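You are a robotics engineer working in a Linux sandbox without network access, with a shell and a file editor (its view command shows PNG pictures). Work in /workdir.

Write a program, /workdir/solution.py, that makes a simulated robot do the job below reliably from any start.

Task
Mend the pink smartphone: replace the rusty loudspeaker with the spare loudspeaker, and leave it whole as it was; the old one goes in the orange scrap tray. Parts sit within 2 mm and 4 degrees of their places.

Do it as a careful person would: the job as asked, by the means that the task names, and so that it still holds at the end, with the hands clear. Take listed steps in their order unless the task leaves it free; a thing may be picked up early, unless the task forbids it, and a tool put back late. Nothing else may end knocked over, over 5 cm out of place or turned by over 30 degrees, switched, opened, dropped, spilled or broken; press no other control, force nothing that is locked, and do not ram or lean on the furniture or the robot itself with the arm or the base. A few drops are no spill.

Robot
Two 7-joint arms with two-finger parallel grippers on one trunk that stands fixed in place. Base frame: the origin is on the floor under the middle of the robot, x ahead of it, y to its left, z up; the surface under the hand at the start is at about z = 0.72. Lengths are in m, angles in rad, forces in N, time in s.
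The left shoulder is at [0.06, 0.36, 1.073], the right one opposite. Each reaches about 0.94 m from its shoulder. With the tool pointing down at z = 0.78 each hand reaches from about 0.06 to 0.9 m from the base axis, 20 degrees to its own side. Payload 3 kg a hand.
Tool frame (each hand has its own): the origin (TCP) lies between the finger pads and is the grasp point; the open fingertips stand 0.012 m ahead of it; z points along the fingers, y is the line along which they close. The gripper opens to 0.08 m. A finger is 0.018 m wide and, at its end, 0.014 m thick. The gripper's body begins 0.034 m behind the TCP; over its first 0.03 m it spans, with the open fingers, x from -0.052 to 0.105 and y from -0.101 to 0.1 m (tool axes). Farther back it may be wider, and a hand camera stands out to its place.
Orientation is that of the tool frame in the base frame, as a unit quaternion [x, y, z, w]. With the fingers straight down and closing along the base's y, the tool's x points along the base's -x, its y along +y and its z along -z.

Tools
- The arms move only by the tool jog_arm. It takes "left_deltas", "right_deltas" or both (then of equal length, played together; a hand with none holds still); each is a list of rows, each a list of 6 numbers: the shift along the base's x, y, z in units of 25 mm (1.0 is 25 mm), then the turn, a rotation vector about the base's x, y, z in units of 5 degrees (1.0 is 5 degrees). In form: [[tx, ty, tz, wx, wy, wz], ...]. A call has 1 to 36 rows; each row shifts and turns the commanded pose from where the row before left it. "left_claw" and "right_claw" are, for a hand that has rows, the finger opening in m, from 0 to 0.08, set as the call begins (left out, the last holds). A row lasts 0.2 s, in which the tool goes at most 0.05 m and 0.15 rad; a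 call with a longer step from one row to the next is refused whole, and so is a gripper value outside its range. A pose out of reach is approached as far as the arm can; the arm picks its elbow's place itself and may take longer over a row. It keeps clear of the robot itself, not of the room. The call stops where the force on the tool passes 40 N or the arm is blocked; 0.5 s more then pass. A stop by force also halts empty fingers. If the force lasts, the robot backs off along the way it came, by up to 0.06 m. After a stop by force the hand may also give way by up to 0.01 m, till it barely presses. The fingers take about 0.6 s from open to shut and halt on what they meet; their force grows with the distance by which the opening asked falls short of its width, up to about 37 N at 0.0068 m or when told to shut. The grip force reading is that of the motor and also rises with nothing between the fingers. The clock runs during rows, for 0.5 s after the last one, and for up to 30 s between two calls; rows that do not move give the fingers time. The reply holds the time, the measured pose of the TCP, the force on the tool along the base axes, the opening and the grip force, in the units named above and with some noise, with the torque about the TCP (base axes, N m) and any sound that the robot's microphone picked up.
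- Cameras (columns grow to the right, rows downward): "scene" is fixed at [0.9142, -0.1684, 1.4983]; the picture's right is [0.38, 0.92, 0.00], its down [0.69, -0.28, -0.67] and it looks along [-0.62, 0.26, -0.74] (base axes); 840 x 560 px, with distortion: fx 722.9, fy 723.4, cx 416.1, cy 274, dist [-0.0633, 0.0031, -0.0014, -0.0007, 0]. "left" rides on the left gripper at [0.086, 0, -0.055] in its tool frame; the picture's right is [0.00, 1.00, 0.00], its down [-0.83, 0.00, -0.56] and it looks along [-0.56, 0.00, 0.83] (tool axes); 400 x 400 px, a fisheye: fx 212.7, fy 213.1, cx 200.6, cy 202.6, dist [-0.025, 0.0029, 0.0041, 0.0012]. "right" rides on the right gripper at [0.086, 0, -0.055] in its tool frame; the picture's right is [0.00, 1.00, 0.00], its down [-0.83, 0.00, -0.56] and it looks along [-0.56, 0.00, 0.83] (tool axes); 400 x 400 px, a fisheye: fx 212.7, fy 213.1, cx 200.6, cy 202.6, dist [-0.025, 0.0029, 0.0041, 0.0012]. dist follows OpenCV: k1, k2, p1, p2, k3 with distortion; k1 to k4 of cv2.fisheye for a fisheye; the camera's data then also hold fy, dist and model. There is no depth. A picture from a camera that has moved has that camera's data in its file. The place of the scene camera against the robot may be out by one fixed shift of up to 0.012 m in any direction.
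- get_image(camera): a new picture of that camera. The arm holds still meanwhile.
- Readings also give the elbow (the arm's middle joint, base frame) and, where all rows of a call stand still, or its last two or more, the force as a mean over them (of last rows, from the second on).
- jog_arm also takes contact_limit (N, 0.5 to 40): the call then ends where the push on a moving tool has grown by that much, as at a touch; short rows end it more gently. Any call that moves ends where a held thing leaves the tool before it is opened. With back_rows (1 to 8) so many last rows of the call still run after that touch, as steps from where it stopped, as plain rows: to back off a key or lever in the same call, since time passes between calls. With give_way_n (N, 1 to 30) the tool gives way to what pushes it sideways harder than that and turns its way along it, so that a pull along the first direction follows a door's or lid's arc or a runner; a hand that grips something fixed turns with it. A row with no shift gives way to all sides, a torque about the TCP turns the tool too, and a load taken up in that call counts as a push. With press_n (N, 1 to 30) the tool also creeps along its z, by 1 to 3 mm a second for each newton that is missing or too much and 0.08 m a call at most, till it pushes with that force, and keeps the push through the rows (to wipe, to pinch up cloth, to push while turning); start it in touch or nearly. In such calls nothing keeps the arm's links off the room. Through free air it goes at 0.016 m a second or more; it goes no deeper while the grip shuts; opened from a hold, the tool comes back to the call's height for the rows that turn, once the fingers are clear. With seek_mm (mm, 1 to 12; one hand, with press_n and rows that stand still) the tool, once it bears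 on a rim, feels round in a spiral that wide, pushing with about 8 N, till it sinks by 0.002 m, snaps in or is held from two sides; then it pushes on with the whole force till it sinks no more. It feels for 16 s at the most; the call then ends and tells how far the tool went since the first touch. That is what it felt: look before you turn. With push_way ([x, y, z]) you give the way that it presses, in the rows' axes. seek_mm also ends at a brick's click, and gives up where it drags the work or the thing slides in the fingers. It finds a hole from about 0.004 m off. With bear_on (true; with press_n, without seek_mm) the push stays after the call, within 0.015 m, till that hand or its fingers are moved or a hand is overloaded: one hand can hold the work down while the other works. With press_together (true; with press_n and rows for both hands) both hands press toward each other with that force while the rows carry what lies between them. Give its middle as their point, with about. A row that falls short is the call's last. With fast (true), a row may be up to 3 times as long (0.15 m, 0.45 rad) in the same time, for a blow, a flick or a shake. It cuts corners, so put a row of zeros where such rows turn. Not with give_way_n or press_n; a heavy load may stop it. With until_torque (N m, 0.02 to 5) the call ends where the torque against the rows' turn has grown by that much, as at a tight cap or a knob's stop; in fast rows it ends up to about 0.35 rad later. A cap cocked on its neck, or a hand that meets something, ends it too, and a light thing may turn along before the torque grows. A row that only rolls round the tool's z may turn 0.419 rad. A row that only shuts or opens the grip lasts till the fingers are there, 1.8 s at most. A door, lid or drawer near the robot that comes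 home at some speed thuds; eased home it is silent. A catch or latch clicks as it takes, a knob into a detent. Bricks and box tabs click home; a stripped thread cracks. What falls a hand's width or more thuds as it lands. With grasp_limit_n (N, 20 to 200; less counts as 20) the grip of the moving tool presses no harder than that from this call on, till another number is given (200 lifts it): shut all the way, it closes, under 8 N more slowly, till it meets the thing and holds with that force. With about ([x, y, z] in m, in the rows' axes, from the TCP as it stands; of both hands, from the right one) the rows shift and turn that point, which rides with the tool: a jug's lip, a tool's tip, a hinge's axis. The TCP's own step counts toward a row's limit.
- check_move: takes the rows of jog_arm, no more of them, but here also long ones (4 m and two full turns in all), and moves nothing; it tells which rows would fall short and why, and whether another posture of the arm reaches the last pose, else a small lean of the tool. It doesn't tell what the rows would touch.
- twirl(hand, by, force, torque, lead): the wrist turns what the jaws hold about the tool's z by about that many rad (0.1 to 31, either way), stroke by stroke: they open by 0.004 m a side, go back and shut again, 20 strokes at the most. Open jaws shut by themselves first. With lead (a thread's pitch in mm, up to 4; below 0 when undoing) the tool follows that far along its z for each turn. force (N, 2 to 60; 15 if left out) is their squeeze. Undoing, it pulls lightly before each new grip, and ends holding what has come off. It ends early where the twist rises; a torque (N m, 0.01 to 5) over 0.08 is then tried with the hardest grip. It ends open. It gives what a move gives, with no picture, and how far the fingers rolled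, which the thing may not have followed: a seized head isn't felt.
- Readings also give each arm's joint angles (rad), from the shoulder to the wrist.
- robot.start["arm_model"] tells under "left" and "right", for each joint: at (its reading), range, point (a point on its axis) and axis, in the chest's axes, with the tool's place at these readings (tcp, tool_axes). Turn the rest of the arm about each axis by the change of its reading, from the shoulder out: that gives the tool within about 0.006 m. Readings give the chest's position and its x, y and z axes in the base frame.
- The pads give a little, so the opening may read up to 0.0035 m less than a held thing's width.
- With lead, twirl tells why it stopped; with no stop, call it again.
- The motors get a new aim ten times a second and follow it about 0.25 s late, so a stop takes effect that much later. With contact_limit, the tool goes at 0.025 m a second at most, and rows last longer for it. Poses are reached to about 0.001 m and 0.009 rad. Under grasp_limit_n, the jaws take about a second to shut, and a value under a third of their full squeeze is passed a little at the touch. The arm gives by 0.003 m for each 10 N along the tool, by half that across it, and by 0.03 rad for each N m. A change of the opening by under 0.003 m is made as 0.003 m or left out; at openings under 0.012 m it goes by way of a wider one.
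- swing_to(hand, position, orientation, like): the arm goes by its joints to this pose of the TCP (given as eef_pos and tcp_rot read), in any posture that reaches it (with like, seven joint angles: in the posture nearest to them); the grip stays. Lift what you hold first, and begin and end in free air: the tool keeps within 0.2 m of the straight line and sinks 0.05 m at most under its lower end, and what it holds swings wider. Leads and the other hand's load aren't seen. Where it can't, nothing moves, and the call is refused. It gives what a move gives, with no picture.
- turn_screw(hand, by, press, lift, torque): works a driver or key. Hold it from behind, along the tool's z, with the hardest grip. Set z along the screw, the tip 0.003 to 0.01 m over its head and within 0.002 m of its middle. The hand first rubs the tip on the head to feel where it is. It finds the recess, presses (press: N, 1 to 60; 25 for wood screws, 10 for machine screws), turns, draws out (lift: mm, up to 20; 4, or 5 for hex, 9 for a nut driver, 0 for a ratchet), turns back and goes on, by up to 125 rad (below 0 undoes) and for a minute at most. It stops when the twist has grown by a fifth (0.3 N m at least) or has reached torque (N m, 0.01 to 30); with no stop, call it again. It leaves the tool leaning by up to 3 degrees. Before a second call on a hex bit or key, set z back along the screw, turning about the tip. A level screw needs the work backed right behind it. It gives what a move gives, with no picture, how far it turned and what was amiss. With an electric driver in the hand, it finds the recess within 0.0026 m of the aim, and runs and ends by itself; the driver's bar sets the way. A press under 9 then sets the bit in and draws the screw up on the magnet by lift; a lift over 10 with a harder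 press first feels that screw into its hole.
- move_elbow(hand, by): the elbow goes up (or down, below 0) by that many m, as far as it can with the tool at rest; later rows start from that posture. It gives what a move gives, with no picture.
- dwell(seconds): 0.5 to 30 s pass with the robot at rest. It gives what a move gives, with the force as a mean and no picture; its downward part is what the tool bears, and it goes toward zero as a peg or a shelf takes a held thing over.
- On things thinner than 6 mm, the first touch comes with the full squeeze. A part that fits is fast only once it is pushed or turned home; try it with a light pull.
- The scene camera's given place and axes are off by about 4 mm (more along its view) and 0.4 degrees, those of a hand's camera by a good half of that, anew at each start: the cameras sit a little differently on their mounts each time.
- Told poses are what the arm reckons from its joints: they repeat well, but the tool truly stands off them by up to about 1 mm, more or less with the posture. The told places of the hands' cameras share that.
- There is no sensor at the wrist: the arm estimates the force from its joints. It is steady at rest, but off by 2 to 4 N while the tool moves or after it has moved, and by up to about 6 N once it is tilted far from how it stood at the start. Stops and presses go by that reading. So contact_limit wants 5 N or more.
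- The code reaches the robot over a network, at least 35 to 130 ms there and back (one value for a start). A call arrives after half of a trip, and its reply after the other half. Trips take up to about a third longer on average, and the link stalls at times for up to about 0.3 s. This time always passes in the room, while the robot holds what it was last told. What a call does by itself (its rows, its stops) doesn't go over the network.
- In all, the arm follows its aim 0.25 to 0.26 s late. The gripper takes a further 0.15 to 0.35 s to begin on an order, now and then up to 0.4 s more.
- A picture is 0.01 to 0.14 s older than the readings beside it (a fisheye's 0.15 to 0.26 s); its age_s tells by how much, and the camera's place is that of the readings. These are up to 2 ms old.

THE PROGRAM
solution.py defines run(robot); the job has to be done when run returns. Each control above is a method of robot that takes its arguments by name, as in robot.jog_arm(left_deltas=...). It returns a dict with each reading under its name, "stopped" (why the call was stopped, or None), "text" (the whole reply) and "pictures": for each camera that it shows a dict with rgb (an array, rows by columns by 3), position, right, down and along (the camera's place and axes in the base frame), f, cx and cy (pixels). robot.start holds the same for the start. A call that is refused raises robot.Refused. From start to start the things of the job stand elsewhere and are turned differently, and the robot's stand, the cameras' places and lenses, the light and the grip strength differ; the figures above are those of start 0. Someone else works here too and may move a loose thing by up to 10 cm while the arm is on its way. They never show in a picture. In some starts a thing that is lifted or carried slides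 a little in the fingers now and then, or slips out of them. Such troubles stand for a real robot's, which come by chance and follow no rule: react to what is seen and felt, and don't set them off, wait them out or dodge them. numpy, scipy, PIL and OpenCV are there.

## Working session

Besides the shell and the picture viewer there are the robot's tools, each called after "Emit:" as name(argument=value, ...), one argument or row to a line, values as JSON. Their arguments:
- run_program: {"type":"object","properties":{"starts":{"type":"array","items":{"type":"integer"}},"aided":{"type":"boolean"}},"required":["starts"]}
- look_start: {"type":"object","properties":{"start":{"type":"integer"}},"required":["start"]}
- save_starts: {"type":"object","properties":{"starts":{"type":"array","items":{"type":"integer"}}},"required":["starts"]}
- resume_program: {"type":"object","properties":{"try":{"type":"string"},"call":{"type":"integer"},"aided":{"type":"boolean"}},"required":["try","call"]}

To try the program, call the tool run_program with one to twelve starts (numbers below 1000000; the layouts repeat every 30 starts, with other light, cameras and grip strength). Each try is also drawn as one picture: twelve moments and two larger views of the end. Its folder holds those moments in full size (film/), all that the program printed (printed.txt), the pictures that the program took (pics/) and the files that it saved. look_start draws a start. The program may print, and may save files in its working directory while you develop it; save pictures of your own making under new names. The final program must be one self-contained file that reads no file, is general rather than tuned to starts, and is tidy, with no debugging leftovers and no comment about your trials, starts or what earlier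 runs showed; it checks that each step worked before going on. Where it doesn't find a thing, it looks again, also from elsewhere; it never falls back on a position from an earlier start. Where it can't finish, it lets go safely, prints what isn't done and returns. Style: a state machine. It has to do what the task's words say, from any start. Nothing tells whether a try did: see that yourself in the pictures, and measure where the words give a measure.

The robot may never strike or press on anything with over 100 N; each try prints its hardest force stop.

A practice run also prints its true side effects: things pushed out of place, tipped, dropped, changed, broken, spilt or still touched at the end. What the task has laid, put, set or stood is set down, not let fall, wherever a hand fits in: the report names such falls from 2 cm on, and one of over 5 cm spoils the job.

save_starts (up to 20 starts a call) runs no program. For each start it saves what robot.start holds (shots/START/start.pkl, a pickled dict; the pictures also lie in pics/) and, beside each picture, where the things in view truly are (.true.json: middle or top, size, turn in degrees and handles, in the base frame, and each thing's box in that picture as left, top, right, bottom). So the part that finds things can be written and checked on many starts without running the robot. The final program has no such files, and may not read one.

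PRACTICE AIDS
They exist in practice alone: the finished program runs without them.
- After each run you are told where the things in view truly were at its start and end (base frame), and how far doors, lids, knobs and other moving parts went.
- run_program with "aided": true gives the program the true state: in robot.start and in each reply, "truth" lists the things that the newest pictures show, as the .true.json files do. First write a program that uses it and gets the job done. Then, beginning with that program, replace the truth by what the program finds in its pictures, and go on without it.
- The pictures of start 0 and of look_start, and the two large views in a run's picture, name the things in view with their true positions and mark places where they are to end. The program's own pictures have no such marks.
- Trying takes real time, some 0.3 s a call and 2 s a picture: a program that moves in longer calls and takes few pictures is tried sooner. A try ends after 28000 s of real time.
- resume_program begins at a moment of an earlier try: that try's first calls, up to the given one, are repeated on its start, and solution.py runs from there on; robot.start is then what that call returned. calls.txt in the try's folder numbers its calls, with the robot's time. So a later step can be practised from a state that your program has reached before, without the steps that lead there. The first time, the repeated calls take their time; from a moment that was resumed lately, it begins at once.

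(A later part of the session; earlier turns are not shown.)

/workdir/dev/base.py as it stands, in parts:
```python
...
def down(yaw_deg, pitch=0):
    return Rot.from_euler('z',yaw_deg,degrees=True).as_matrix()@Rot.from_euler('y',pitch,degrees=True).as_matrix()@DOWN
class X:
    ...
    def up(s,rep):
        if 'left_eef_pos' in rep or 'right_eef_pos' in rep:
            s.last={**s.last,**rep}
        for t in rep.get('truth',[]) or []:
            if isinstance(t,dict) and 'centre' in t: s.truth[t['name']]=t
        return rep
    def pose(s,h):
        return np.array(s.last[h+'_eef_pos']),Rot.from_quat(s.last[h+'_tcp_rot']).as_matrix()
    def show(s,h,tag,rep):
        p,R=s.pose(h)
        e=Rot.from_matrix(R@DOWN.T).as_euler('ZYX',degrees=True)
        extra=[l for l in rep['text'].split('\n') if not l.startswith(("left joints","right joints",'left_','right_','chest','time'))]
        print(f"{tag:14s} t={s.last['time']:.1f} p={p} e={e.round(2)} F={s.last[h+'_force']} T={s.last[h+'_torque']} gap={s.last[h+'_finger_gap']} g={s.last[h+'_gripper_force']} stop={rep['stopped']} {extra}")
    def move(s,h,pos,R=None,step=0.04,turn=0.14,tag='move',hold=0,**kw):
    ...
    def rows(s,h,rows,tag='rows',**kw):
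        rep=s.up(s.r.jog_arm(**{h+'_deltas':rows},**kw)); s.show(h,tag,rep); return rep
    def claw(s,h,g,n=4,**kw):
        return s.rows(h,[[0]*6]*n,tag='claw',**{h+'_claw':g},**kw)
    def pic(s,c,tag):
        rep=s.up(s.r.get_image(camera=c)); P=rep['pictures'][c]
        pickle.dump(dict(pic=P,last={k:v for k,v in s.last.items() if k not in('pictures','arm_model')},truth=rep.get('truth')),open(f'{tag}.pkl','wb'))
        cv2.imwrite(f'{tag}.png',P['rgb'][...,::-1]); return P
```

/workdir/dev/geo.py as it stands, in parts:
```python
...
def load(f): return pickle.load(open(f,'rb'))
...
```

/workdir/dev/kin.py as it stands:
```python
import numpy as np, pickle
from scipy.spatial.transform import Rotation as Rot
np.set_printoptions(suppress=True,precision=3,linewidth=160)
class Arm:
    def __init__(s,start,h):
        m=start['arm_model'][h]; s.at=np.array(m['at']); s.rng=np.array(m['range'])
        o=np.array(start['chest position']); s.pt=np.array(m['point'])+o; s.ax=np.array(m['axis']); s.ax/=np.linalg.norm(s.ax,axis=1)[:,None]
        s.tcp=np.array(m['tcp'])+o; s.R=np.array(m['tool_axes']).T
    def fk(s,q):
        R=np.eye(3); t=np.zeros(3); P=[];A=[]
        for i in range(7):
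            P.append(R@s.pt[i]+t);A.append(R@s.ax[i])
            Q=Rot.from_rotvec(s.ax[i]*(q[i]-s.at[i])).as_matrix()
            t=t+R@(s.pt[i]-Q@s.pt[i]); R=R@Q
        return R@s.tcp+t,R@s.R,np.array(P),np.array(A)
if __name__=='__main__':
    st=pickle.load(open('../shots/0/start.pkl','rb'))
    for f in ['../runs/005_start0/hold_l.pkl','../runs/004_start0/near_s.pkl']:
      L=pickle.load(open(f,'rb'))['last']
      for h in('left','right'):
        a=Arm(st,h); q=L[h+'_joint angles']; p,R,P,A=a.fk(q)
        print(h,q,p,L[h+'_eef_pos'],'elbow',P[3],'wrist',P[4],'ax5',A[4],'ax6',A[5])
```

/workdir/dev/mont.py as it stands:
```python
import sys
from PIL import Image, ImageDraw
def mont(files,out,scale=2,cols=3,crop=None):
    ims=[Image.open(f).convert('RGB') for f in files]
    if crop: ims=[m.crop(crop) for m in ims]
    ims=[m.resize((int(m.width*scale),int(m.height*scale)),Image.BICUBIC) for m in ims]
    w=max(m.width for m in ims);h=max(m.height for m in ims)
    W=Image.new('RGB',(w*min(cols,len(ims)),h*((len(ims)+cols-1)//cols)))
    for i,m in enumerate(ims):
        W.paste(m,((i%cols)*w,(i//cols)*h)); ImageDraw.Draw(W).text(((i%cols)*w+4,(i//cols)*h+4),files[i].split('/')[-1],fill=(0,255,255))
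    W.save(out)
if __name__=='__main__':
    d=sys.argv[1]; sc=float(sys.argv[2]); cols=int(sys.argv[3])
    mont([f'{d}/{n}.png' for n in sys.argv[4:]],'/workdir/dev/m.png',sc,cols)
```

View /workdir/dev/m.png

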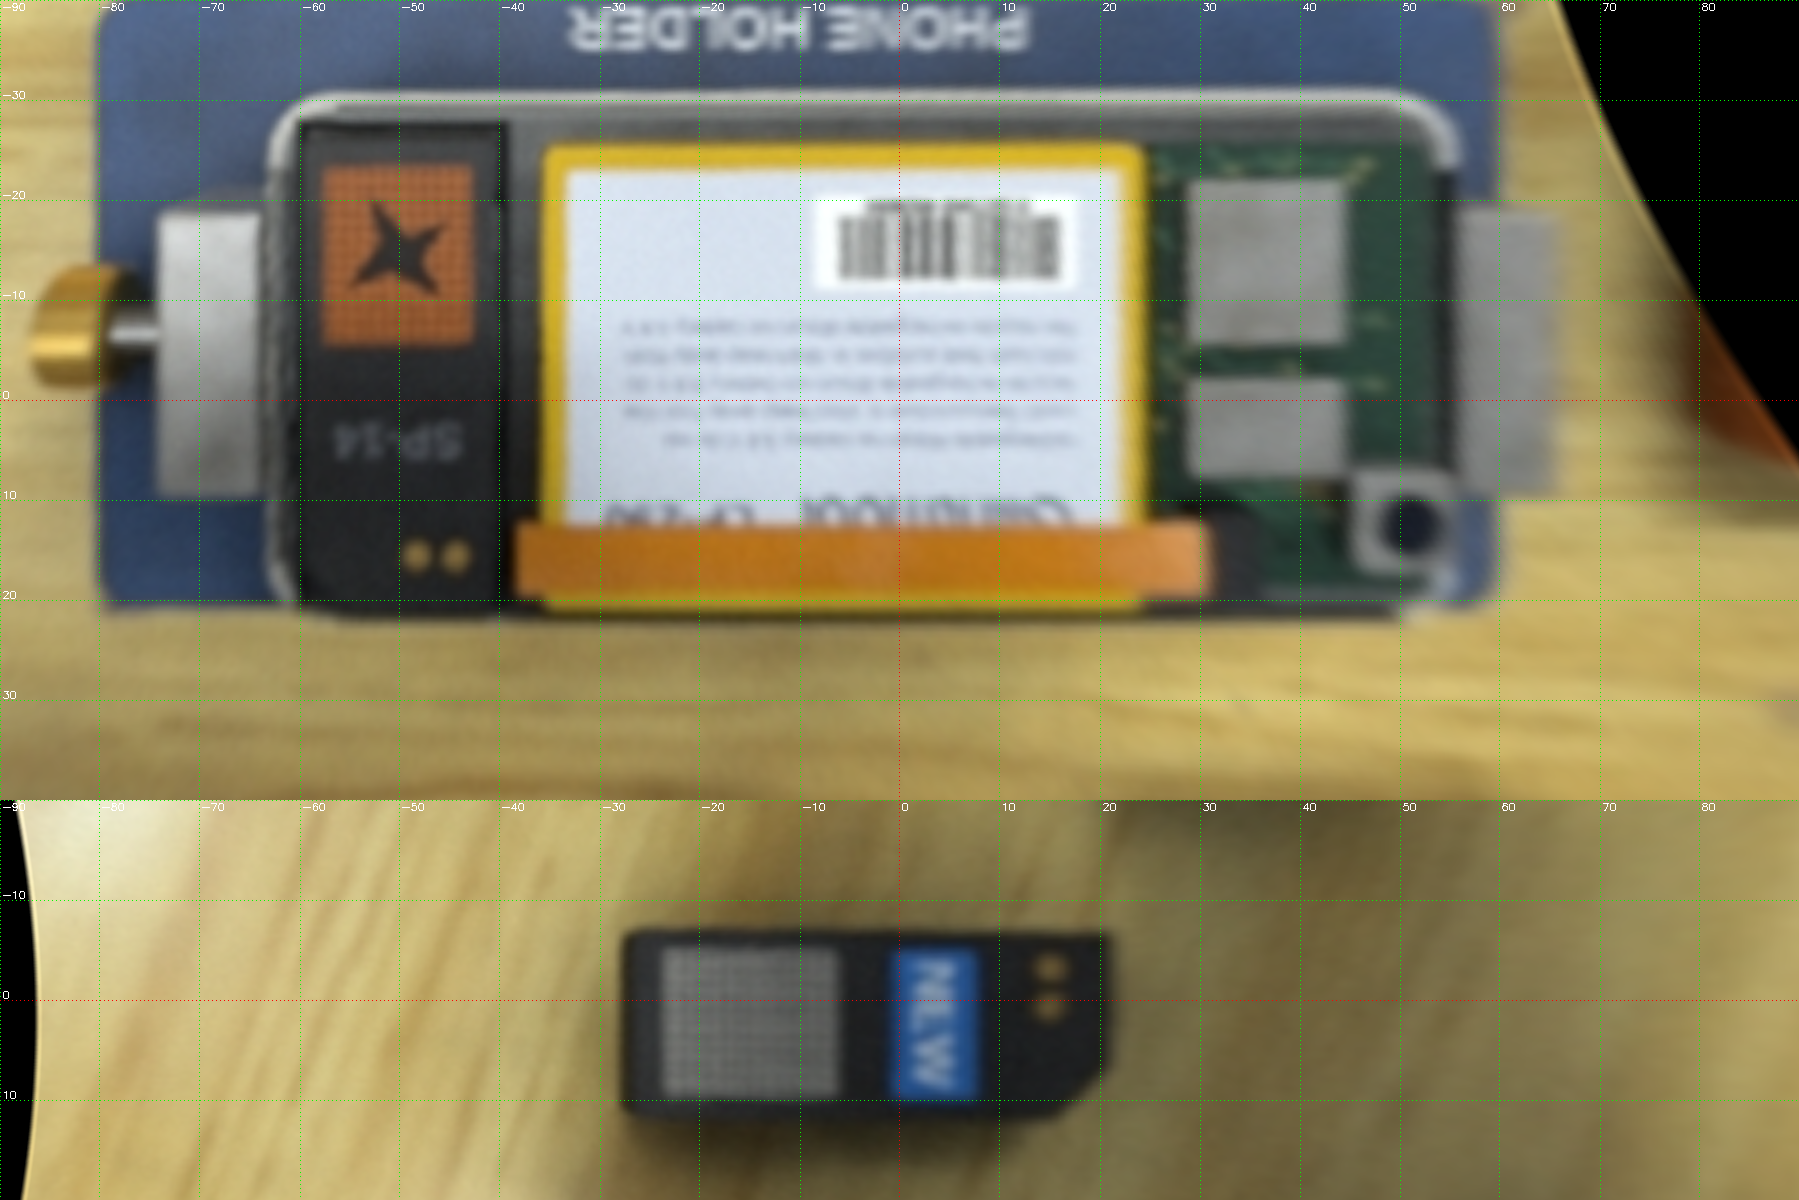

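```bash
cd /workdir/dev && cat > t.py <<'E'
from kin import *
from scipy.optimize import least_squares
from base import down
st=pickle.load(open('../shots/0/start.pkl','rb'))
A={h:Arm(st,h) for h in('left','right')}
def swivel(a,q,h):
    p,R,P,X=a.fk(q); s=P[0]; u=P[4]-s; u/=np.linalg.norm(u); up=np.array([0,0,1.])-u*u[2]; up/=np.linalg.norm(up)
    out=np.cross(up,u)*(1 if h=='left' else -1); e=P[3]-s
    return np.arctan2(e@out,e@up)
def ik(h,p,R,sw,q0):
    a=A[h]
    def f(q):
        pp,RR,_,_=a.fk(q)
        return np.r_[pp-p,0.3*Rot.from_matrix(RR@R.T).as_rotvec(),0.1*(swivel(a,q,h)-sw)]
    r=least_squares(f,np.clip(q0,a.rng[:,0]+.06,a.rng[:,1]-.06),bounds=(a.rng[:,0]+.05,a.rng[:,1]-.05))
    return r.x,np.abs(r.fun).max()
for c in ([0.4,0.07],[0.5,-0.03],[0.55,-0.13],[0.4,-0.13],[0.55,0.07]):
  for tilt in (0,-20):
    print(c,tilt)
    for h,dy,yaw,z in(('left',0,-90,.77),('right',-.066,90,.748)):
        q=np.array([0.4,0.6,0.3,2.1,0,0.5,-1.0])
        for sw in (0,15,30,45):
            q,e=ik(h,np.array([c[0],c[1]+dy,z]),down(yaw,tilt),np.radians(sw),q)
            p,R,P,X=A[h].fk(q); b=P[4]+0.075*X[5]*(-1 if h=='left' else 1)
            print('  ',h[0],sw,q.round(2),round(e,3),'elbow',P[3].round(2),'bulge dy',round(b[1]-c[1],3),'wrist dy',round(P[4][1]-c[1],3))
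E
python3 t.py
```

```text
[0.4, 0.07] 0
   l 0 [ 0.71  0.39  0.    2.54 -0.    0.22 -0.86] 0.0 elbow [0.21 0.23 1.33] bulge dy 0.0 wrist dy 0.057
   l 15 [ 0.    0.49  0.56  2.48 -0.83  0.35 -0.26] 0.0 elbow [0.27 0.32 1.32] bulge dy 0.065 wrist dy 0.085
   l 30 [-0.35  0.68  0.89  2.43 -1.17  0.56 -0.06] 0.0 elbow [0.31 0.38 1.29] bulge dy 0.084 wrist dy 0.088
   l 45 [-0.55  0.9   1.07  2.41 -1.37  0.78  0.03] 0.0 elbow [0.33 0.44 1.24] bulge dy 0.09 wrist dy 0.088
   r 0 [ 0.82  0.53  0.    2.35 -0.    0.26 -0.75] 0.0 elbow [ 0.22 -0.19  1.3 ] bulge dy -0.079 wrist dy -0.13
   r 15 [ 0.26  0.61  0.45  2.3  -0.75  0.38 -0.22] 0.0 elbow [ 0.28 -0.26  1.29] bulge dy -0.136 wrist dy -0.152
   r 30 [-0.07  0.77  0.77  2.25 -1.11  0.57 -0.  ] 0.0 elbow [ 0.33 -0.32  1.26] bulge dy -0.154 wrist dy -0.154
   r 45 [-0.28  0.97  0.98  2.23 -1.33  0.78  0.09] 0.0 elbow [ 0.35 -0.37  1.21] bulge dy -0.16 wrist dy -0.154
[0.4, 0.07] -20
   l 0 [ 0.78  0.41  0.    2.46  1.49  0.25 -2.24] 0.0 elbow [0.2  0.22 1.33] bulge dy -0.036 wrist dy 0.019
   l 15 [ 0.18  0.47  0.58  2.51  1.19  0.02 -2.08] 0.0 elbow [0.25 0.28 1.32] bulge dy -0.031 wrist dy 0.031
   l 30 [-0.08  0.57  0.79  2.58  0.83 -0.13 -1.82] 0.011 elbow [0.28 0.32 1.31] bulge dy -0.012 wrist dy 0.055
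   l 45 [-0.28  0.91  1.08  2.28  1.79 -0.48 -2.94] 0.0 elbow [0.34 0.37 1.24] bulge dy -0.025 wrist dy -0.01
   r 0 [ 0.9   0.55  0.    2.3   1.47  0.21 -2.11] 0.0 elbow [ 0.21 -0.18  1.3 ] bulge dy -0.034 wrist dy -0.095
   r 15 [ 0.43  0.6   0.46  2.35  1.12 -0.01 -1.9 ] 0.0 elbow [ 0.26 -0.23  1.29] bulge dy -0.043 wrist dy -0.11
   r 30 [ 0.21  0.67  0.65  2.41  0.84 -0.14 -1.72] 0.012 elbow [ 0.29 -0.26  1.28] bulge dy -0.062 wrist dy -0.131
   r 45 [-0.02  0.99  0.98  2.08  1.81 -0.49 -2.88] 0.0 elbow [ 0.35 -0.3   1.21] bulge dy -0.039 wrist dy -0.057
[0.5, -0.03] 0
   l 0 [ 0.73  0.62  0.    2.04 -0.    0.47 -0.85] 0.0 elbow [0.25 0.19 1.28] bulge dy 0.002 wrist dy 0.058
   l 15 [ 0.29  0.69  0.41  2.02 -0.52  0.54 -0.5 ] 0.0 elbow [0.3  0.25 1.27] bulge dy 0.041 wrist dy 0.077
   l 30 [-0.01  0.83  0.73  1.98 -0.89  0.69 -0.28] 0.0 elbow [0.34 0.31 1.24] bulge dy 0.064 wrist dy 0.085
   l 45 [-0.21  1.01  0.96  1.95 -1.15  0.87 -0.16] 0.0 elbow [0.36 0.35 1.2 ] bulge dy 0.075 wrist dy 0.087
   r 0 [ 0.54  0.55  0.    2.3  -0.    0.29 -1.03] 0.0 elbow [ 0.26 -0.24  1.3 ] bulge dy -0.047 wrist dy -0.111
   r 15 [ 0.01  0.63  0.44  2.25 -0.71  0.4  -0.53] 0.0 elbow [ 0.31 -0.32  1.29] bulge dy -0.104 wrist dy -0.142
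   r 30 [-0.32  0.78  0.75  2.21 -1.08  0.58 -0.31] 0.0 elbow [ 0.33 -0.39  1.25] bulge dy -0.127 wrist dy -0.15
   r 45 [-0.53  0.98  0.97  2.19 -1.31  0.79 -0.21] 0.0 elbow [ 0.34 -0.45  1.21] bulge dy -0.136 wrist dy -0.152
[0.5, -0.03] -20
   l 0 [ 0.75  0.61  0.    2.1   0.95  0.31 -1.72] 0.0 elbow [0.24 0.19 1.28] bulge dy -0.011 wrist dy 0.059
   l 15 [ 0.28  0.66  0.42  2.17  0.23  0.15 -1.21] 0.0 elbow [0.3  0.26 1.28] bulge dy 0.034 wrist dy 0.1
   l 30 [-0.12  0.84  0.7   2.12 -0.79  0.25 -0.46] 0.0 elbow [0.34 0.34 1.24] bulge dy 0.114 wrist dy 0.145
   l 45 [-0.33  1.04  0.91  2.07 -1.18  0.44 -0.23] 0.0 elbow [0.36 0.4  1.19] bulge dy 0.136 wrist dy 0.151
   r 0 [ 0.58  0.56  0.    2.27  1.18  0.31 -2.13] 0.0 elbow [ 0.26 -0.23  1.3 ] bulge dy -0.033 wrist dy -0.093
   r 15 [ 0.08  0.61  0.45  2.34  0.63  0.11 -1.76] 0.0 elbow [ 0.3  -0.31  1.29] bulge dy -0.052 wrist dy -0.122
   r 30 [-0.41  0.82  0.69  2.31 -0.9   0.18 -0.58] 0.0 elbow [ 0.33 -0.42  1.24] bulge dy -0.167 wrist dy -0.206
   r 45 [-0.64  1.02  0.89  2.25 -1.28  0.39 -0.36] 0.0 elbow [ 0.34 -0.48  1.19] bulge dy -0.19 wrist dy -0.214
[0.55, -0.13] 0
   l 0 [ 0.79  0.86  0.    1.58 -0.    0.7  -0.79] 0.0 elbow [0.27 0.15 1.22] bulge dy 0.009 wrist dy 0.062
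   l 15 [ 0.5   0.9   0.33  1.56 -0.39  0.74 -0.57] 0.0 elbow [0.31 0.19 1.21] bulge dy 0.034 wrist dy 0.074
   l 30 [ 0.27  1.    0.63  1.54 -0.72  0.84 -0.4 ] 0.0 elbow [0.34 0.23 1.19] bulge dy 0.052 wrist dy 0.081
   l 45 [ 0.11  1.15  0.87  1.51 -1.    0.98 -0.29] 0.0 elbow [0.36 0.26 1.15] bulge dy 0.063 wrist dy 0.084
   r 0 [ 0.32  0.56  0.    2.29 -0.    0.3  -1.25] 0.0 elbow [ 0.28 -0.28  1.3 ] bulge dy -0.023 wrist dy -0.094
   r 15 [-0.2   0.63  0.44  2.24 -0.7   0.4  -0.75] 0.0 elbow [ 0.31 -0.38  1.28] bulge dy -0.079 wrist dy -0.13
   r 30 [-0.53  0.79  0.75  2.2  -1.07  0.59 -0.53] 0.0 elbow [ 0.32 -0.45  1.25] bulge dy -0.104 wrist dy -0.142
   r 45 [-0.74  0.98  0.97  2.17 -1.3   0.79 -0.43] 0.0 elbow [ 0.32 -0.5   1.21] bulge dy -0.114 wrist dy -0.146
[0.55, -0.13] -20
   l 0 [ 0.78  0.81  0.    1.73  0.64  0.42 -1.35] 0.0 elbow [0.26 0.16 1.23] bulge dy 0.02 wrist dy 0.089
   l 15 [ 0.44  0.85  0.34  1.77  0.06  0.34 -0.99] 0.0 elbow [0.31 0.21 1.22] bulge dy 0.058 wrist dy 0.116
   l 30 [ 0.15  0.98  0.63  1.74 -0.55  0.4  -0.58] 0.0 elbow [0.35 0.27 1.19] bulge dy 0.101 wrist dy 0.14
   l 45 [-0.04  1.14  0.86  1.7  -0.96  0.54 -0.36] 0.0 elbow [0.37 0.31 1.16] bulge dy 0.123 wrist dy 0.148
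   r 0 [ 0.33  0.56  0.    2.24  1.01  0.39 -2.2 ] 0.0 elbow [ 0.29 -0.28  1.3 ] bulge dy -0.031 wrist dy -0.088
   r 15 [-0.17  0.62  0.45  2.31  0.44  0.22 -1.81] 0.0 elbow [ 0.31 -0.37  1.29] bulge dy -0.049 wrist dy -0.117
   r 30 [-0.61  0.81  0.71  2.29 -0.62  0.25 -1.03] 0.0 elbow [ 0.31 -0.47  1.25] bulge dy -0.119 wrist dy -0.18
   r 45 [-0.84  1.02  0.9   2.23 -1.09  0.44 -0.72] 0.0 elbow [ 0.31 -0.54  1.2 ] bulge dy -0.152 wrist dy -0.199
[0.4, -0.13] 0
   l 0 [ 0.96  0.64  0.    2.01 -0.    0.49 -0.61] 0.0 elbow [0.21 0.15 1.28] bulge dy 0.03 wrist dy 0.072
   l 15 [ 0.54  0.7   0.41  1.99 -0.51  0.55 -0.27] 0.0 elbow [0.27 0.2  1.27] bulge dy 0.065 wrist dy 0.085
   l 30 [ 0.24  0.84  0.72  1.95 -0.87  0.7  -0.06] 0.0 elbow [0.32 0.24 1.24] bulge dy 0.084 wrist dy 0.088
   l 45 [ 0.05  1.02  0.95  1.92 -1.14  0.87  0.06] 0.0 elbow [0.35 0.28 1.2 ] bulge dy 0.093 wrist dy 0.088
   r 0 [ 0.45  0.38  0.    2.73 -0.    0.03 -1.12] 0.0 elbow [ 0.23 -0.28  1.34] bulge dy -0.037 wrist dy -0.104
   r 15 [-0.33  0.49  0.54  2.61 -1.2   0.26 -0.24] 0.0 elbow [ 0.27 -0.39  1.32] bulge dy -0.134 wrist dy -0.152
   r 30 [-0.7   0.67  0.86  2.58 -1.42  0.5  -0.13] 0.0 elbow [ 0.28 -0.47  1.29] bulge dy -0.144 wrist dy -0.153
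   r 45 [-0.91  0.89  1.04  2.58 -1.56  0.73 -0.1 ] 0.0 elbow [ 0.28 -0.53  1.24] bulge dy -0.146 wrist dy -0.154
[0.4, -0.13] -20
   l 0 [ 1.02  0.63  0.    2.09  0.99  0.21 -1.5 ] 0.0 elbow [0.19 0.14 1.28] bulge dy 0.006 wrist dy 0.076
   l 15 [ 0.5   0.69  0.4   2.18 -0.11  0.06 -0.67] 0.0 elbow [0.27 0.21 1.27] bulge dy 0.092 wrist dy 0.136
   l 30 [ 0.13  0.86  0.69  2.08 -1.05  0.24  0.02] 0.0 elbow [0.33 0.27 1.23] bulge dy 0.155 wrist dy 0.153
   l 45 [-0.08  1.04  0.91  2.05 -1.36  0.44  0.16] 0.0 elbow [0.36 0.32 1.19] bulge dy 0.164 wrist dy 0.152
   r 0 [ 0.51  0.39  0.    2.59  1.6   0.3  -2.64] 0.0 elbow [ 0.23 -0.26  1.33] bulge dy -0.03 wrist dy -0.064
   r 15 [-0.1   0.47  0.58  2.59  1.46  0.07 -2.62] 0.0 elbow [ 0.27 -0.34  1.32] bulge dy -0.03 wrist dy -0.065
   r 30 [-0.47  0.61  0.87  2.69  0.97 -0.14 -2.26] 0.003 elbow [ 0.29 -0.4   1.3 ] bulge dy -0.031 wrist dy -0.085
   r 45 [-0.63  0.89  1.07  2.47  1.7  -0.41 -3.1 ] 0.0 elbow [ 0.32 -0.46  1.24] bulge dy -0.051 wrist dy -0.054
[0.55, 0.07] 0
   l 0 [ 0.53  0.59  0.    2.12 -0.    0.44 -1.04] 0.0 elbow [0.27 0.24 1.29] bulge dy -0.02 wrist dy 0.045
   l 15 [ 0.07  0.65  0.43  2.09 -0.55  0.51 -0.66] 0.0 elbow [0.31 0.31 1.28] bulge dy 0.023 wrist dy 0.069
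   l 30 [-0.25  0.8   0.75  2.05 -0.92  0.66 -0.44] 0.0 elbow [0.34 0.37 1.25] bulge dy 0.048 wrist dy 0.08
   l 45 [-0.44  0.99  0.98  2.02 -1.18  0.85 -0.32] 0.0 elbow [0.35 0.42 1.21] bulge dy 0.06 wrist dy 0.083
   r 0 [ 0.64  0.72  0.    1.94 -0.    0.48 -0.93] 0.0 elbow [ 0.28 -0.2   1.26] bulge dy -0.058 wrist dy -0.118
   r 15 [ 0.26  0.77  0.37  1.91 -0.51  0.55 -0.6 ] 0.0 elbow [ 0.32 -0.26  1.25] bulge dy -0.096 wrist dy -0.139
   r 30 [-0.03  0.9   0.67  1.88 -0.88  0.69 -0.39] 0.0 elbow [ 0.35 -0.32  1.22] bulge dy -0.119 wrist dy -0.147
   r 45 [-0.22  1.07  0.91  1.85 -1.15  0.86 -0.27] 0.0 elbow [ 0.37 -0.36  1.18] bulge dy -0.13 wrist dy -0.151
[0.55, 0.07] -20
   l 0 [ 0.54  0.58  0.    2.14  0.92  0.38 -1.89] 0.0 elbow [0.27 0.23 1.29] bulge dy -0.022 wrist dy 0.045
   l 15 [ 0.06  0.64  0.44  2.2   0.31  0.22 -1.47] 0.0 elbow [0.31 0.31 1.28] bulge dy 0.009 wrist dy 0.079
   l 30 [-0.34  0.82  0.72  2.18 -0.63  0.27 -0.78] 0.0 elbow [0.34 0.4  1.24] bulge dy 0.08 wrist dy 0.129
   l 45 [-0.56  1.02  0.92  2.12 -1.08  0.46 -0.5 ] 0.0 elbow [0.35 0.46 1.2 ] bulge dy 0.109 wrist dy 0.143
   r 0 [ 0.65  0.71  0.    1.99  0.9   0.35 -1.76] 0.0 elbow [ 0.27 -0.2   1.26] bulge dy -0.052 wrist dy -0.122
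   r 15 [ 0.24  0.75  0.37  2.05  0.26  0.21 -1.32] 0.0 elbow [ 0.32 -0.27  1.25] bulge dy -0.089 wrist dy -0.157
   r 30 [-0.13  0.91  0.65  2.02 -0.65  0.27 -0.67] 0.0 elbow [ 0.35 -0.35  1.22] bulge dy -0.158 wrist dy -0.202
   r 45 [-0.34  1.09  0.86  1.97 -1.09  0.45 -0.41] 0.0 elbow [ 0.37 -0.4   1.17] bulge dy -0.185 wrist dy -0.213
```

```bash
cd /workdir && cat >> dev/base.py <<'E'
from scipy.optimize import least_squares
class Arm:
    def __init__(s,start,h):
        m=start['arm_model'][h]; s.at=np.array(m['at']); s.rng=np.array(m['range']); s.h=h
        o=np.array(start['chest position']); s.pt=np.array(m['point'])+o; s.ax=np.array(m['axis']); s.ax/=np.linalg.norm(s.ax,axis=1)[:,None]
        s.tcp=np.array(m['tcp'])+o; s.R=np.array(m['tool_axes']).T
    def fk(s,q):
        R=np.eye(3); t=np.zeros(3); P=[];A=[]
        Qs=Rot.from_rotvec(s.ax*(np.array(q)-s.at)[:,None]).as_matrix()
        for i in range(7):
            P.append(R@s.pt[i]+t);A.append(R@s.ax[i]); Q=Qs[i]
            t=t+R@(s.pt[i]-Q@s.pt[i]); R=R@Q
        return R@s.tcp+t,R@s.R,np.array(P),np.array(A)
    def swivel(s,q):
        p,R,P,X=s.fk(q); o=P[0]; u=P[4]-o; u/=np.linalg.norm(u); up=np.array([0,0,1.])-u*u[2]; up/=np.linalg.norm(up)
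        out=np.cross(up,u)*(1 if s.h=='left' else -1); e=P[3]-o
        return np.arctan2(e@out,e@up)
    def ik(s,p,R,sw):
        def f(q):
            pp,RR,_,_=s.fk(q)
            return np.r_[pp-p,0.3*Rot.from_matrix(RR@R.T).as_rotvec(),0.1*(s.swivel(q)-sw)]
        r=least_squares(f,[-0.3,1.0,0.95,2.1,-1.2,0.8,-0.2],bounds=(s.rng[:,0]+.05,s.rng[:,1]-.05))
        return r.x
def swing(x,h,p,R,sw=45):
    a=Arm(x.r.start,h); q=a.ik(np.array(p),R,np.radians(sw))
    rep=x.up(x.r.swing_to(hand=h,position=list(map(float,p)),orientation=list(Rot.from_matrix(R).as_quat()),like=list(q)))
    x.show(h,'swing',rep); print('     want',q.round(2)); post(x,h)
def post(x,h):
    q=x.last[h+'_joint angles']; print('     ',h,'q',q,'swivel',np.degrees(Arm(x.r.start,h).swivel(q)).round(1))
E
cat > dev/e5.py <<'E'
def pull(x,h,o,tag):
    z0=x.pose(h)[0][2]; f0=x.last[h+'_force'][2]; fm=0
    for i in range(24):
        rep=x.up(x.r.jog_arm(**{h+'_deltas':[[0,0,0.0006/0.025,0,0,0],[0]*6,[0]*6]}))
        f=f0-x.last[h+'_force'][2]; dz=x.pose(h)[0][2]-z0
        print(f'   {tag} {i} F={f:.1f} dz={dz*1e3:.1f} other={x.last[o+"_force"]}',[l for l in rep['text'].split('\n') if 'heard' in l or 'lean' in l])
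        if 'pop' in rep['text'] or dz>0.004: break
        fm=f
    print('RESULT',tag,round(fm,1),'pop' in rep['text'],'grip',x.last[h+'_gripper_force'])
    return 'pop' in rep['text']
def hold(x,h,c,dy,R):
    x.move(h,[c[0],c[1]+dy,0.80],R,**{h+'_claw':0.068})
    x.move(h,[c[0],c[1]+dy,0.751],R,step=0.01,contact_limit=6)
    x.rows(h,[[0]*6]*10,press_n=25,bear_on=True,push_way=[0,0,-1],tag='bear'); post(x,h)
def unhold(x,h,s):
    p,R=x.pose(h)
    x.move(h,p+[0,0,0.003],hold=2)
    x.claw(h,0.08)
    x.move(h,p+[0,s*0.03,0.02],step=0.01)
    x.move(h,p+[0,s*0.1,0.12])
def run(robot):
    x=X(robot)
    c=np.array(x.truth['pink back cover']['centre']); print(c)
    RL=down(-90,-20); RR=down(90,-20)
    swing(x,'left',[c[0],c[1]+0.18,0.9],RL)
    swing(x,'right',[c[0],c[1]-0.18,0.9],RR)
    hold(x,'right',c,-0.066,RR)
    x.move('left',[c[0],c[1]+0.03,0.80],RL)
    x.move('left',[c[0],c[1]+0.002,0.78],RL,step=0.01,contact_limit=6)
    x.move('left',[c[0],c[1]+0.002,0.7695],RL,step=0.004,contact_limit=6); post(x,'left')
    x.claw('left',0.0,n=6)
    x.pic('scene','hold_s')
    if not pull(x,'left','right','cover'): return
    unhold(x,'right',-1)
    p,R=x.pose('left')
    x.move('left',p+[0,0,0.012],step=0.005)
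    x.move('left',p+[0,0.33,0.012],step=0.02)
    x.move('left',p+[0,0.33,-0.06],step=0.004,contact_limit=5)
    x.claw('left',0.08); p,R=x.pose('left'); x.move('left',p+[0,0,0.1]); post(x,'left')
    if LOOK:
        x.move('left',[c[0],c[1]-0.06,0.80],down(-90)); x.pic('left','in1')
        x.move('left',[c[0],c[1]-0.11,0.79],down(-90)); x.pic('left','in2')
        x.move('left',[c[0]+0.03,c[1]-0.05,0.81],down(0,-45)); x.pic('left','in3')
        x.move('left',[c[0]+0.0,c[1]-0.05,0.81],down(0,-53)); x.pic('left','in4')
        x.move('left',[c[0]+0.03,c[1]+0.04,0.81],down(0,-45)); x.pic('left','in5')
        x.move('left',[c[0],c[1]+0.1,0.88],down(0))
        swing(x,'left',[c[0],c[1]+0.18,0.9],RL)
    hold(x,'left',c,0.042,RL)
    R=down(90)
    x.move('right',[c[0],c[1]-0.07,0.80],R,right_claw=0.058)
    x.move('right',[c[0],c[1]-0.051,0.78],R,step=0.01,contact_limit=6)
    x.move('right',[c[0],c[1]-0.051,0.76],R,step=0.002,contact_limit=5); post(x,'right')
    p,_=x.pose('right'); x.move('right',p+[0,0,0.0005],R)
    x.claw('right',0.0,n=6); x.pic('right','sp_grip')
    if not pull(x,'right','left','speaker'): return
    unhold(x,'left',1)
    p,R=x.pose('right'); x.move('right',p+[0,0,0.012],step=0.005); x.pic('right','sp_up')
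    if LOOK:
        x.move('right',p+[-0.1,-0.2,0.06])
        x.move('left',[c[0],c[1]-0.11,0.79],down(-90)); x.pic('left','seat2')
        x.move('left',[c[0]+0.03,c[1]-0.05,0.81],down(0,-45)); x.pic('left','seat3')
    print([t for n,t in x.truth.items() if 'loud' in n or 'pink' in n or 'holder' in n])
E
(echo LOOK=True; cat dev/base.py dev/e5.py) > solution.py
```

```text
(no output)
```

Emit:
run_program(
  starts=[0],
  aided=true,
)

```text
start 0: the program ran to its end; ended at 100 s after 65 calls; force stops 1, the hardest at 40 N; side effects: sp old is still touched; picture: runs/006_start0/film.png
truly, at the start (base frame, m): spare loudspeaker middle [0.415, -0.225, 0.731], turned -69.0 degrees; pink back cover middle [0.5, -0.03, 0.758], turned -90.0 degrees; orange scrap tray top [0.47, 0.15, 0.724], turned -90.0 degrees; battery charger plug middle [0.66, -0.408, 0.805], turned -180.0 degrees; repair ticket middle [0.512, -0.295, 0.748], turned -90.0 degrees; charge key middle [0.616, -0.225, 0.742], slid to -0.0 (shut 0.0, open 0.002); battery charger cord middle [0.672, -0.336, 0.732]; black circuit board middle [0.65, 0.185, 0.721], turned 82.0 degrees; battery charger middle [0.655, -0.18, 0.732], turned -90.0 degrees; loudspeaker rest middle [0.415, -0.225, 0.724], turned -69.0 degrees; alcohol pump dish middle [0.8, 0.035, 0.805], slid to -0.0 (shut 0.0, open 0.004); red phone middle [0.665, 0.35, 0.724], turned 98.0 degrees; orange scrap tray middle [0.47, 0.15, 0.732], turned -90.0 degrees; gold glass back middle [0.655, 0.05, 0.728], turned -180.0 degrees; gold phone middle [0.655, 0.05, 0.723], turned -180.0 degrees; wipes box middle [0.848, 0.195, 0.761], turned 133.0 degrees
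truly, at the end (base frame, m): spare loudspeaker middle [0.415, -0.225, 0.731], turned -69.0 degrees; pink back cover middle [0.497, 0.3, 0.724], turned -90.0 degrees; rusty loudspeaker middle [0.401, -0.28, 0.818], turned -90.0 degrees; orange scrap tray top [0.47, 0.15, 0.724], turned -90.0 degrees; phone holder middle [0.5, -0.031, 0.74], turned -90.0 degrees; loudspeaker rest middle [0.415, -0.225, 0.724], turned -69.0 degrees; repair ticket middle [0.512, -0.295, 0.748], turned -90.0 degrees; battery charger middle [0.655, -0.18, 0.732], turned -90.0 degrees; charge key middle [0.616, -0.225, 0.742], slid to -0.0 (shut 0.0, open 0.002); gold glass back middle [0.655, 0.05, 0.728], turned -180.0 degrees; gold phone middle [0.655, 0.05, 0.723], turned -180.0 degrees; flat phone battery middle [0.73, -0.057, 0.722], turned 90.0 degrees; orange scrap tray middle [0.47, 0.15, 0.732], turned -90.0 degrees; battery charger plug middle [0.66, -0.408, 0.805], turned -180.0 degrees; heat dial middle [0.798, -0.175, 0.75], turned to 0.0 degrees (shut 0.0, open 270.0); alcohol pump dish middle [0.8, 0.035, 0.805], slid to -0.0 (shut 0.0, open 0.004)
truly, parts that move: charge key slides from 0 (shut) to 2 (open) mm: -0 at the start, -0 to -0 on the way, -0 at the end; alcohol pump dish slides from 0 (shut) to 4 (open) mm: -0 at the start, -0 to -0 on the way, -0 at the end; heat dial turns from 0 (shut) to 270 (open) degrees: 0 at the start, 0 to 0 on the way, 0 at the end; flat phone battery lead turns from -10 (shut) to 170 (open) degrees: -0.1 at the start, -0.1 to -0.1 on the way, -0.1 at the end; hot plate power key slides from 0 (shut) to 2 (open) mm: -0 at the start, -0 to -0 on the way, -0 at the end
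ne ['stops so far: 1, the hardest at 40 N']
   speaker 0 F=-0.3 dz=0.0 other=[-2.1, 6.2, 22.9] []
   speaker 1 F=3.4 dz=0.1 other=[-2.6, 7.7, 25.0] []
   speaker 2 F=2.2 dz=0.1 other=[-1.5, 7.4, 24.4] []
   speaker 3 F=-3.7 dz=3.7 other=[-3.4, 7.1, 22.4] ['heard: pop']
RESULT speaker 2.2 True grip 35.0
move           t=85.3 p=[0.5012 0.0123 0.7487] e=[-90.08 -20.03   0.01] F=[-1.3, 5.0, 20.7] T=[0.04, 0.38, -0.02] gap=0.0679 g=0.1 stop=None ['stops so far: 1, the hardest at 40 N']
claw           t=87.5 p=[0.501  0.0123 0.7488] e=[-90.   -20.04   0.  ] F=[-2.5, 0.2, -2.4] T=[-0.1, -0.17, 0.22] gap=0.0799 g=0.0 stop=None ['stops so far: 1, the hardest at 40 N']
move           t=88.9 p=[0.4994 0.042  0.7602] e=[-90.   -20.04   0.  ] F=[-0.5, 1.0, -3.8] T=[-0.2, -0.1, 0.08] gap=0.0799 g=0.0 stop=None ['stops so far: 1, the hardest at 40 N']
move           t=90.2 p=[0.5009 0.1126 0.8681] e=[-90.1  -19.95   0.1 ] F=[-1.0, -0.2, -1.1] T=[-0.06, -0.09, 0.02] gap=0.0799 g=0.1 stop=None ['stops so far: 1, the hardest at 40 N']
move           t=91.4 p=[ 0.5003 -0.0807  0.7806] e=[89.84  0.08 -0.24] F=[2.2, 0.1, -1.0] T=[0.03, 0.24, -0.11] gap=0.0487 g=35.5 stop=None ['stops so far: 1, the hardest at 40 N']
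move           t=94.0 p=[ 0.4008 -0.2799  0.831 ] e=[90.    0.16 -0.32] F=[-1.2, 2.2, -1.3] T=[-0.33, -0.02, 0.14] gap=0.0487 g=34.6 stop=None ['stops so far: 1, the hardest at 40 N']
move           t=95.9 p=[ 0.4996 -0.1404  0.7904] e=[-89.92  -0.16  -0.  ] F=[-0.3, 0.6, 0.1] T=[-0.04, -0.01, 0.16] gap=0.0799 g=0.1 stop=None ['stops so far: 1, the hardest at 40 N']
move           t=99.5 p=[ 0.5304 -0.0806  0.8109] e=[  0.09 -44.67   0.09] F=[1.6, -0.4, -1.3] T=[0.04, 0.14, 0.11] gap=0.0799 g=0.0 stop=None ['stops so far: 1, the hardest at 40 N']
[{'name': 'spare loudspeaker', 'centre': [0.415, -0.225, 0.731], 'size': [0.02, 0.05, 0.006], 'yaw': -69.0, 'tilt': 0, 'foot_top_z': [0.728, 0.733]}, {'name': 'pink back cover', 'centre': [0.497, 0.3, 0.724], 'size': [0.132, 0.06, 0.007], 'yaw': -90.0, 'tilt': 0, 'foot_top_z': [0.72, 0.727]}, {'name': 'loudspeaker rest', 'centre': [0.415, -0.225, 0.724], 'size': [0.014, 0.036, 0.008], 'yaw': -69.0, 'tilt': 0, 'foot_top_z': [0.72, 0.728]}, {'name': 'phone holder', 'centre': [0.5, -0.031, 0.74], 'size': [0.19, 0.084, 0.039], 'yaw': -90.0, 'tilt': 0, 'foot_top_z': [0.72, 0.759]}, {'name': 'rusty loudspeaker', 'centre': [0.401, -0.28, 0.818], 'size': [0.02, 0.05, 0.006], 'yaw': -90.0, 'tilt': 1, 'foot_top_z': [0.815, 0.821]}]
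```

```bash
cd /workdir && sed 's/T=\[[^]]*\]//; s/.stops so far[^]]*//' runs/006_start0/printed.txt | cut -c1-260 | head -78 ; python3 dev/mont.py runs/006_start0 1.6 3 in1 in2 in3 in4 sp_grip sp_up seat2 seat3 in5
```

```text
[ 0.5   -0.03   0.758]
swing          t=3.0 p=[0.5    0.1505 0.9008] e=[-90.01 -19.96   0.08] F=[-1.4, 0.7, -2.7]  gap=0.0799 g=0.1 stop=None []
     want [-1.13  0.8   1.39  2.47 -0.85  0.6  -0.67]
      left q [-1.133, 0.784, 1.393, 2.471, -0.834, 0.59, -0.681] swivel 44.0
swing          t=6.0 p=[ 0.5    -0.2095  0.9004] e=[ 90.27 -19.79  -0.13] F=[2.1, 2.6, -2.4]  gap=0.0799 g=0.1 stop=None []
     want [-1.32  0.79  1.44  2.52 -0.81  0.63 -0.82]
      right q [-1.318, 0.782, 1.438, 2.522, -0.796, 0.621, -0.829] swivel 44.3
move           t=7.4 p=[ 0.5001 -0.0971  0.7999] e=[ 89.61 -20.28   0.32] F=[-0.2, 0.6, 0.1]  gap=0.0679 g=0.0 stop=None []
move           t=9.9 p=[ 0.4997 -0.0957  0.7503] e=[ 90.27 -19.79  -0.13] F=[-0.6, 1.7, -1.0]  gap=0.0679 g=0.2 stop=None []
bear           t=10.8 p=[ 0.4997 -0.0958  0.7486] e=[ 90.27 -19.79  -0.13] F=[-1.1, 0.9, -0.8]  gap=0.0679 g=0.0 stop=stopped in row 2 (right hand): the force on the tool passed its limit at 40 N (the readings are from after the stop); the commanded pose is no
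      right q [-0.522, 0.902, 0.789, 2.276, -1.112, 0.274, -0.449] swivel 36.4
move           t=12.3 p=[0.4998 0.0005 0.8002] e=[-89.92 -19.87  -0.01] F=[-1.3, 0.9, -2.1]  gap=0.0799 g=0.1 stop=None []
move           t=14.3 p=[ 0.5    -0.028   0.7793] e=[-89.92 -20.03  -0.01] F=[-1.5, 1.1, -1.7]  gap=0.0799 g=0.0 stop=None []
move           t=15.5 p=[ 0.5001 -0.0283  0.7694] e=[-89.92 -20.03  -0.01] F=[-1.9, 1.7, -2.8]  gap=0.0799 g=0.1 stop=None []
      left q [-0.267, 0.962, 0.836, 2.087, -1.068, 0.365, -0.283] swivel 39.3
claw           t=17.8 p=[ 0.5001 -0.0287  0.7704] e=[-90.42 -20.03   0.07] F=[-1.6, 0.3, -2.2]  gap=0.059 g=36.9 stop=None []
   cover 0 F=0.0 dz=0.0 other=[-0.7, 2.6, -0.3] []
   cover 1 F=2.8 dz=0.0 other=[-0.5, 2.7, -0.2] []
   cover 2 F=3.2 dz=0.0 other=[-0.5, 2.9, -0.2] []
   cover 3 F=6.5 dz=0.0 other=[-0.6, 2.8, -0.3] []
   cover 4 F=9.7 dz=0.0 other=[-0.5, 3.0, -0.1] []
   cover 5 F=10.1 dz=0.1 other=[-0.6, 2.5, 0.0] []
   cover 6 F=13.2 dz=0.1 other=[-0.5, 2.8, -0.2] []
   cover 7 F=13.4 dz=0.1 other=[-0.6, 2.9, -0.3] []
   cover 8 F=15.3 dz=0.5 other=[-0.7, 3.2, 0.5] []
   cover 9 F=-0.1 dz=5.8 other=[-0.4, 1.9, -0.5] ['heard: pop']
RESULT cover 15.3 True grip 37.1
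move           t=30.7 p=[ 0.4995 -0.0957  0.7514] e=[ 90.27 -19.79  -0.13] F=[1.4, 0.8, -3.3]  gap=0.0679 g=0.0 stop=None []
claw           t=32.5 p=[ 0.4994 -0.0957  0.7515] e=[ 90.27 -19.79  -0.13] F=[1.4, 0.9, -3.6]  gap=0.0799 g=0.1 stop=None []
move           t=33.8 p=[ 0.4997 -0.126   0.7685] e=[ 90.27 -19.79  -0.13] F=[1.8, 0.8, -0.8]  gap=0.0799 g=0.0 stop=None []
move           t=35.2 p=[ 0.4998 -0.1961  0.8691] e=[ 90.27 -19.79  -0.13] F=[0.5, 0.3, -0.8]  gap=0.0799 g=0.0 stop=None []
move           t=36.4 p=[ 0.5002 -0.0282  0.7878] e=[-90.42 -20.03   0.07] F=[-1.4, -0.8, -0.4]  gap=0.059 g=36.5 stop=None []
move           t=40.3 p=[0.4993 0.3023 0.7885] e=[-90.27 -19.95   0.13] F=[-1.4, -0.6, -1.6]  gap=0.059 g=37.7 stop=None []
move           t=44.0 p=[0.4999 0.3014 0.7363] e=[-90.42 -20.03   0.07] F=[-0.8, -1.0, -2.1]  gap=0.059 g=36.3 stop=stopped in row 16 (left hand): the force on the tool changed by as much as was asked; the commanded pose now lies on the row's line, as far alon
claw           t=45.7 p=[0.4999 0.3014 0.7363] e=[-90.42 -20.03   0.07] F=[-1.4, -0.4, -3.0]  gap=0.0799 g=0.1 stop=None []
move           t=46.9 p=[0.4993 0.302  0.8369] e=[-90.45 -19.87   0.24] F=[0.3, -0.8, -2.0]  gap=0.0799 g=0.0 stop=None []
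      left q [-1.377, 0.787, 1.216, 2.536, -0.841, 0.536, -1.042] swivel 42.2
move           t=50.2 p=[ 0.5009 -0.0894  0.7993] e=[-89.76  -0.16  -0.16] F=[0.7, -0.8, -2.0]  gap=0.0799 g=0.1 stop=None []
move           t=51.2 p=[ 0.5012 -0.1209  0.7931] e=[-89.84  -0.89  -0.08] F=[-0.1, 1.2, 0.1]  gap=0.0799 g=0.2 stop=None ['left hand out of reach, approached as far as the arm can: row 2 (row 2: the arm would meet the other arm; short by 0.019 m and 0.0 rad)'
move           t=55.5 p=[ 0.5283 -0.0824  0.8102] e=[  0.09 -44.05   0.09] F=[0.9, -1.1, -1.7]  gap=0.0799 g=0.0 stop=None []
move           t=57.3 p=[ 0.5002 -0.0792  0.8097] e=[  0.   -53.23   0.  ] F=[1.0, -0.4, 0.9]  gap=0.0799 g=0.0 stop=None []
move           t=58.6 p=[0.5299 0.0095 0.8101] e=[  0.19 -44.92  -0.45] F=[1.8, 0.2, 0.8]  gap=0.0799 g=0.1 stop=None []
move           t=60.5 p=[0.5001 0.0701 0.8801] e=[-0.34  0.12  0.46] F=[0.0, 0.4, -0.8]  gap=0.0799 g=0.0 stop=None []
swing          t=64.0 p=[0.4997 0.1499 0.8999] e=[-89.89 -20.03  -0.18] F=[-0.2, -0.2, -3.7]  gap=0.0799 g=0.1 stop=None []
     want [-1.13  0.8   1.39  2.47 -0.85  0.6  -0.67]
      left q [-1.129, 0.784, 1.391, 2.47, -0.829, 0.593, -0.684] swivel 44.0
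move           t=65.7 p=[0.5006 0.0126 0.7997] e=[-90.08 -19.87   0.01] F=[-0.2, 1.1, -1.8]  gap=0.0679 g=0.2 stop=None []
move           t=68.2 p=[0.5003 0.0113 0.7521] e=[-90.   -20.04   0.  ] F=[-2.0, 0.5, -2.1]  gap=0.0679 g=0.2 stop=None []
bear           t=70.7 p=[0.5007 0.0118 0.7486] e=[-90.08 -20.03   0.01] F=[-1.7, 6.8, 26.0]  gap=0.0682 g=0.1 stop=None []
      left q [-0.325, 0.967, 0.791, 2.135, -1.112, 0.314, -0.316] swivel 38.3
move           t=71.9 p=[ 0.5003 -0.1006  0.7994] e=[90.    0.41 -0.08] F=[0.7, 2.1, -0.3]  gap=0.0581 g=0.1 stop=None []
move           t=73.7 p=[ 0.4993 -0.0808  0.7799] e=[90.   -0.24  0.08] F=[-0.7, -1.1, -0.9]  gap=0.0581 g=0.1 stop=None []
move           t=76.0 p=[ 0.4999 -0.0811  0.7662] e=[90.   -0.24  0.08] F=[-0.2, 0.4, -2.0]  gap=0.0581 g=0.1 stop=stopped in row 9 (right hand): the force on the tool changed by as much as was asked; the commanded pose now lies on the row's line, as far along
      right q [-0.36, 0.791, 0.834, 2.201, -1.066, 0.639, -0.302] swivel 32.6
move           t=76.8 p=[ 0.4999 -0.081   0.7663] e=[90.   -0.24  0.08] F=[-0.1, 0.5, -2.1]  gap=0.0581 g=0.0 stop=None []
claw           t=78.9 p=[ 0.5004 -0.0808  0.7665] e=[90.    0.16 -0.16] F=[2.4, 1.7, -0.4]  gap=0.0562 g=36.8 stop=None []
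   speaker 0 F=-0.3 dz=0.0 other=[-2.1, 6.2, 22.9] []
   speaker 1 F=3.4 dz=0.1 other=[-2.6, 7.7, 25.0] []
   speaker 2 F=2.2 dz=0.1 other=[-1.5, 7.4, 24.4] []
   speaker 3 F=-3.7 dz=3.7 other=[-3.4, 7.1, 22.4] ['heard: pop']
RESULT speaker 2.2 True grip 35.0
move           t=85.3 p=[0.5012 0.0123 0.7487] e=[-90.08 -20.03   0.01] F=[-1.3, 5.0, 20.7]  gap=0.0679 g=0.1 stop=None []
claw           t=87.5 p=[0.501  0.0123 0.7488] e=[-90.   -20.04   0.  ] F=[-2.5, 0.2, -2.4]  gap=0.0799 g=0.0 stop=None []
move           t=88.9 p=[0.4994 0.042  0.7602] e=[-90.   -20.04   0.  ] F=[-0.5, 1.0, -3.8]  gap=0.0799 g=0.0 stop=None []
move           t=90.2 p=[0.5009 0.1126 0.8681] e=[-90.1  -19.95   0.1 ] F=[-1.0, -0.2, -1.1]  gap=0.0799 g=0.1 stop=None []
move           t=91.4 p=[ 0.5003 -0.0807  0.7806] e=[89.84  0.08 -0.24] F=[2.2, 0.1, -1.0]  gap=0.0487 g=35.5 stop=None []
move           t=94.0 p=[ 0.4008 -0.2799  0.831 ] e=[90.    0.16 -0.32] F=[-1.2, 2.2, -1.3]  gap=0.0487 g=34.6 stop=None []
move           t=95.9 p=[ 0.4996 -0.1404  0.7904] e=[-89.92  -0.16  -0.  ] F=[-0.3, 0.6, 0.1]  gap=0.0799 g=0.1 stop=None []
move           t=99.5 p=[ 0.5304 -0.0806  0.8109] e=[  0.09 -44.67   0.09] F=[1.6, -0.4, -1.3]  gap=0.0799 g=0.0 stop=None []
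[{'name': 'spare loudspeaker', 'centre': [0.415, -0.225, 0.731], 'size': [0.02, 0.05, 0.006], 'yaw': -69.0, 'tilt': 0, 'foot_top_z': [0.728, 0.733]}, {'name': 'pink back cover', 'centre': [0.497, 0.3, 0.724], 'size': [0.132, 0.06, 0.007], 'yaw': -90.0, 'tilt':
```

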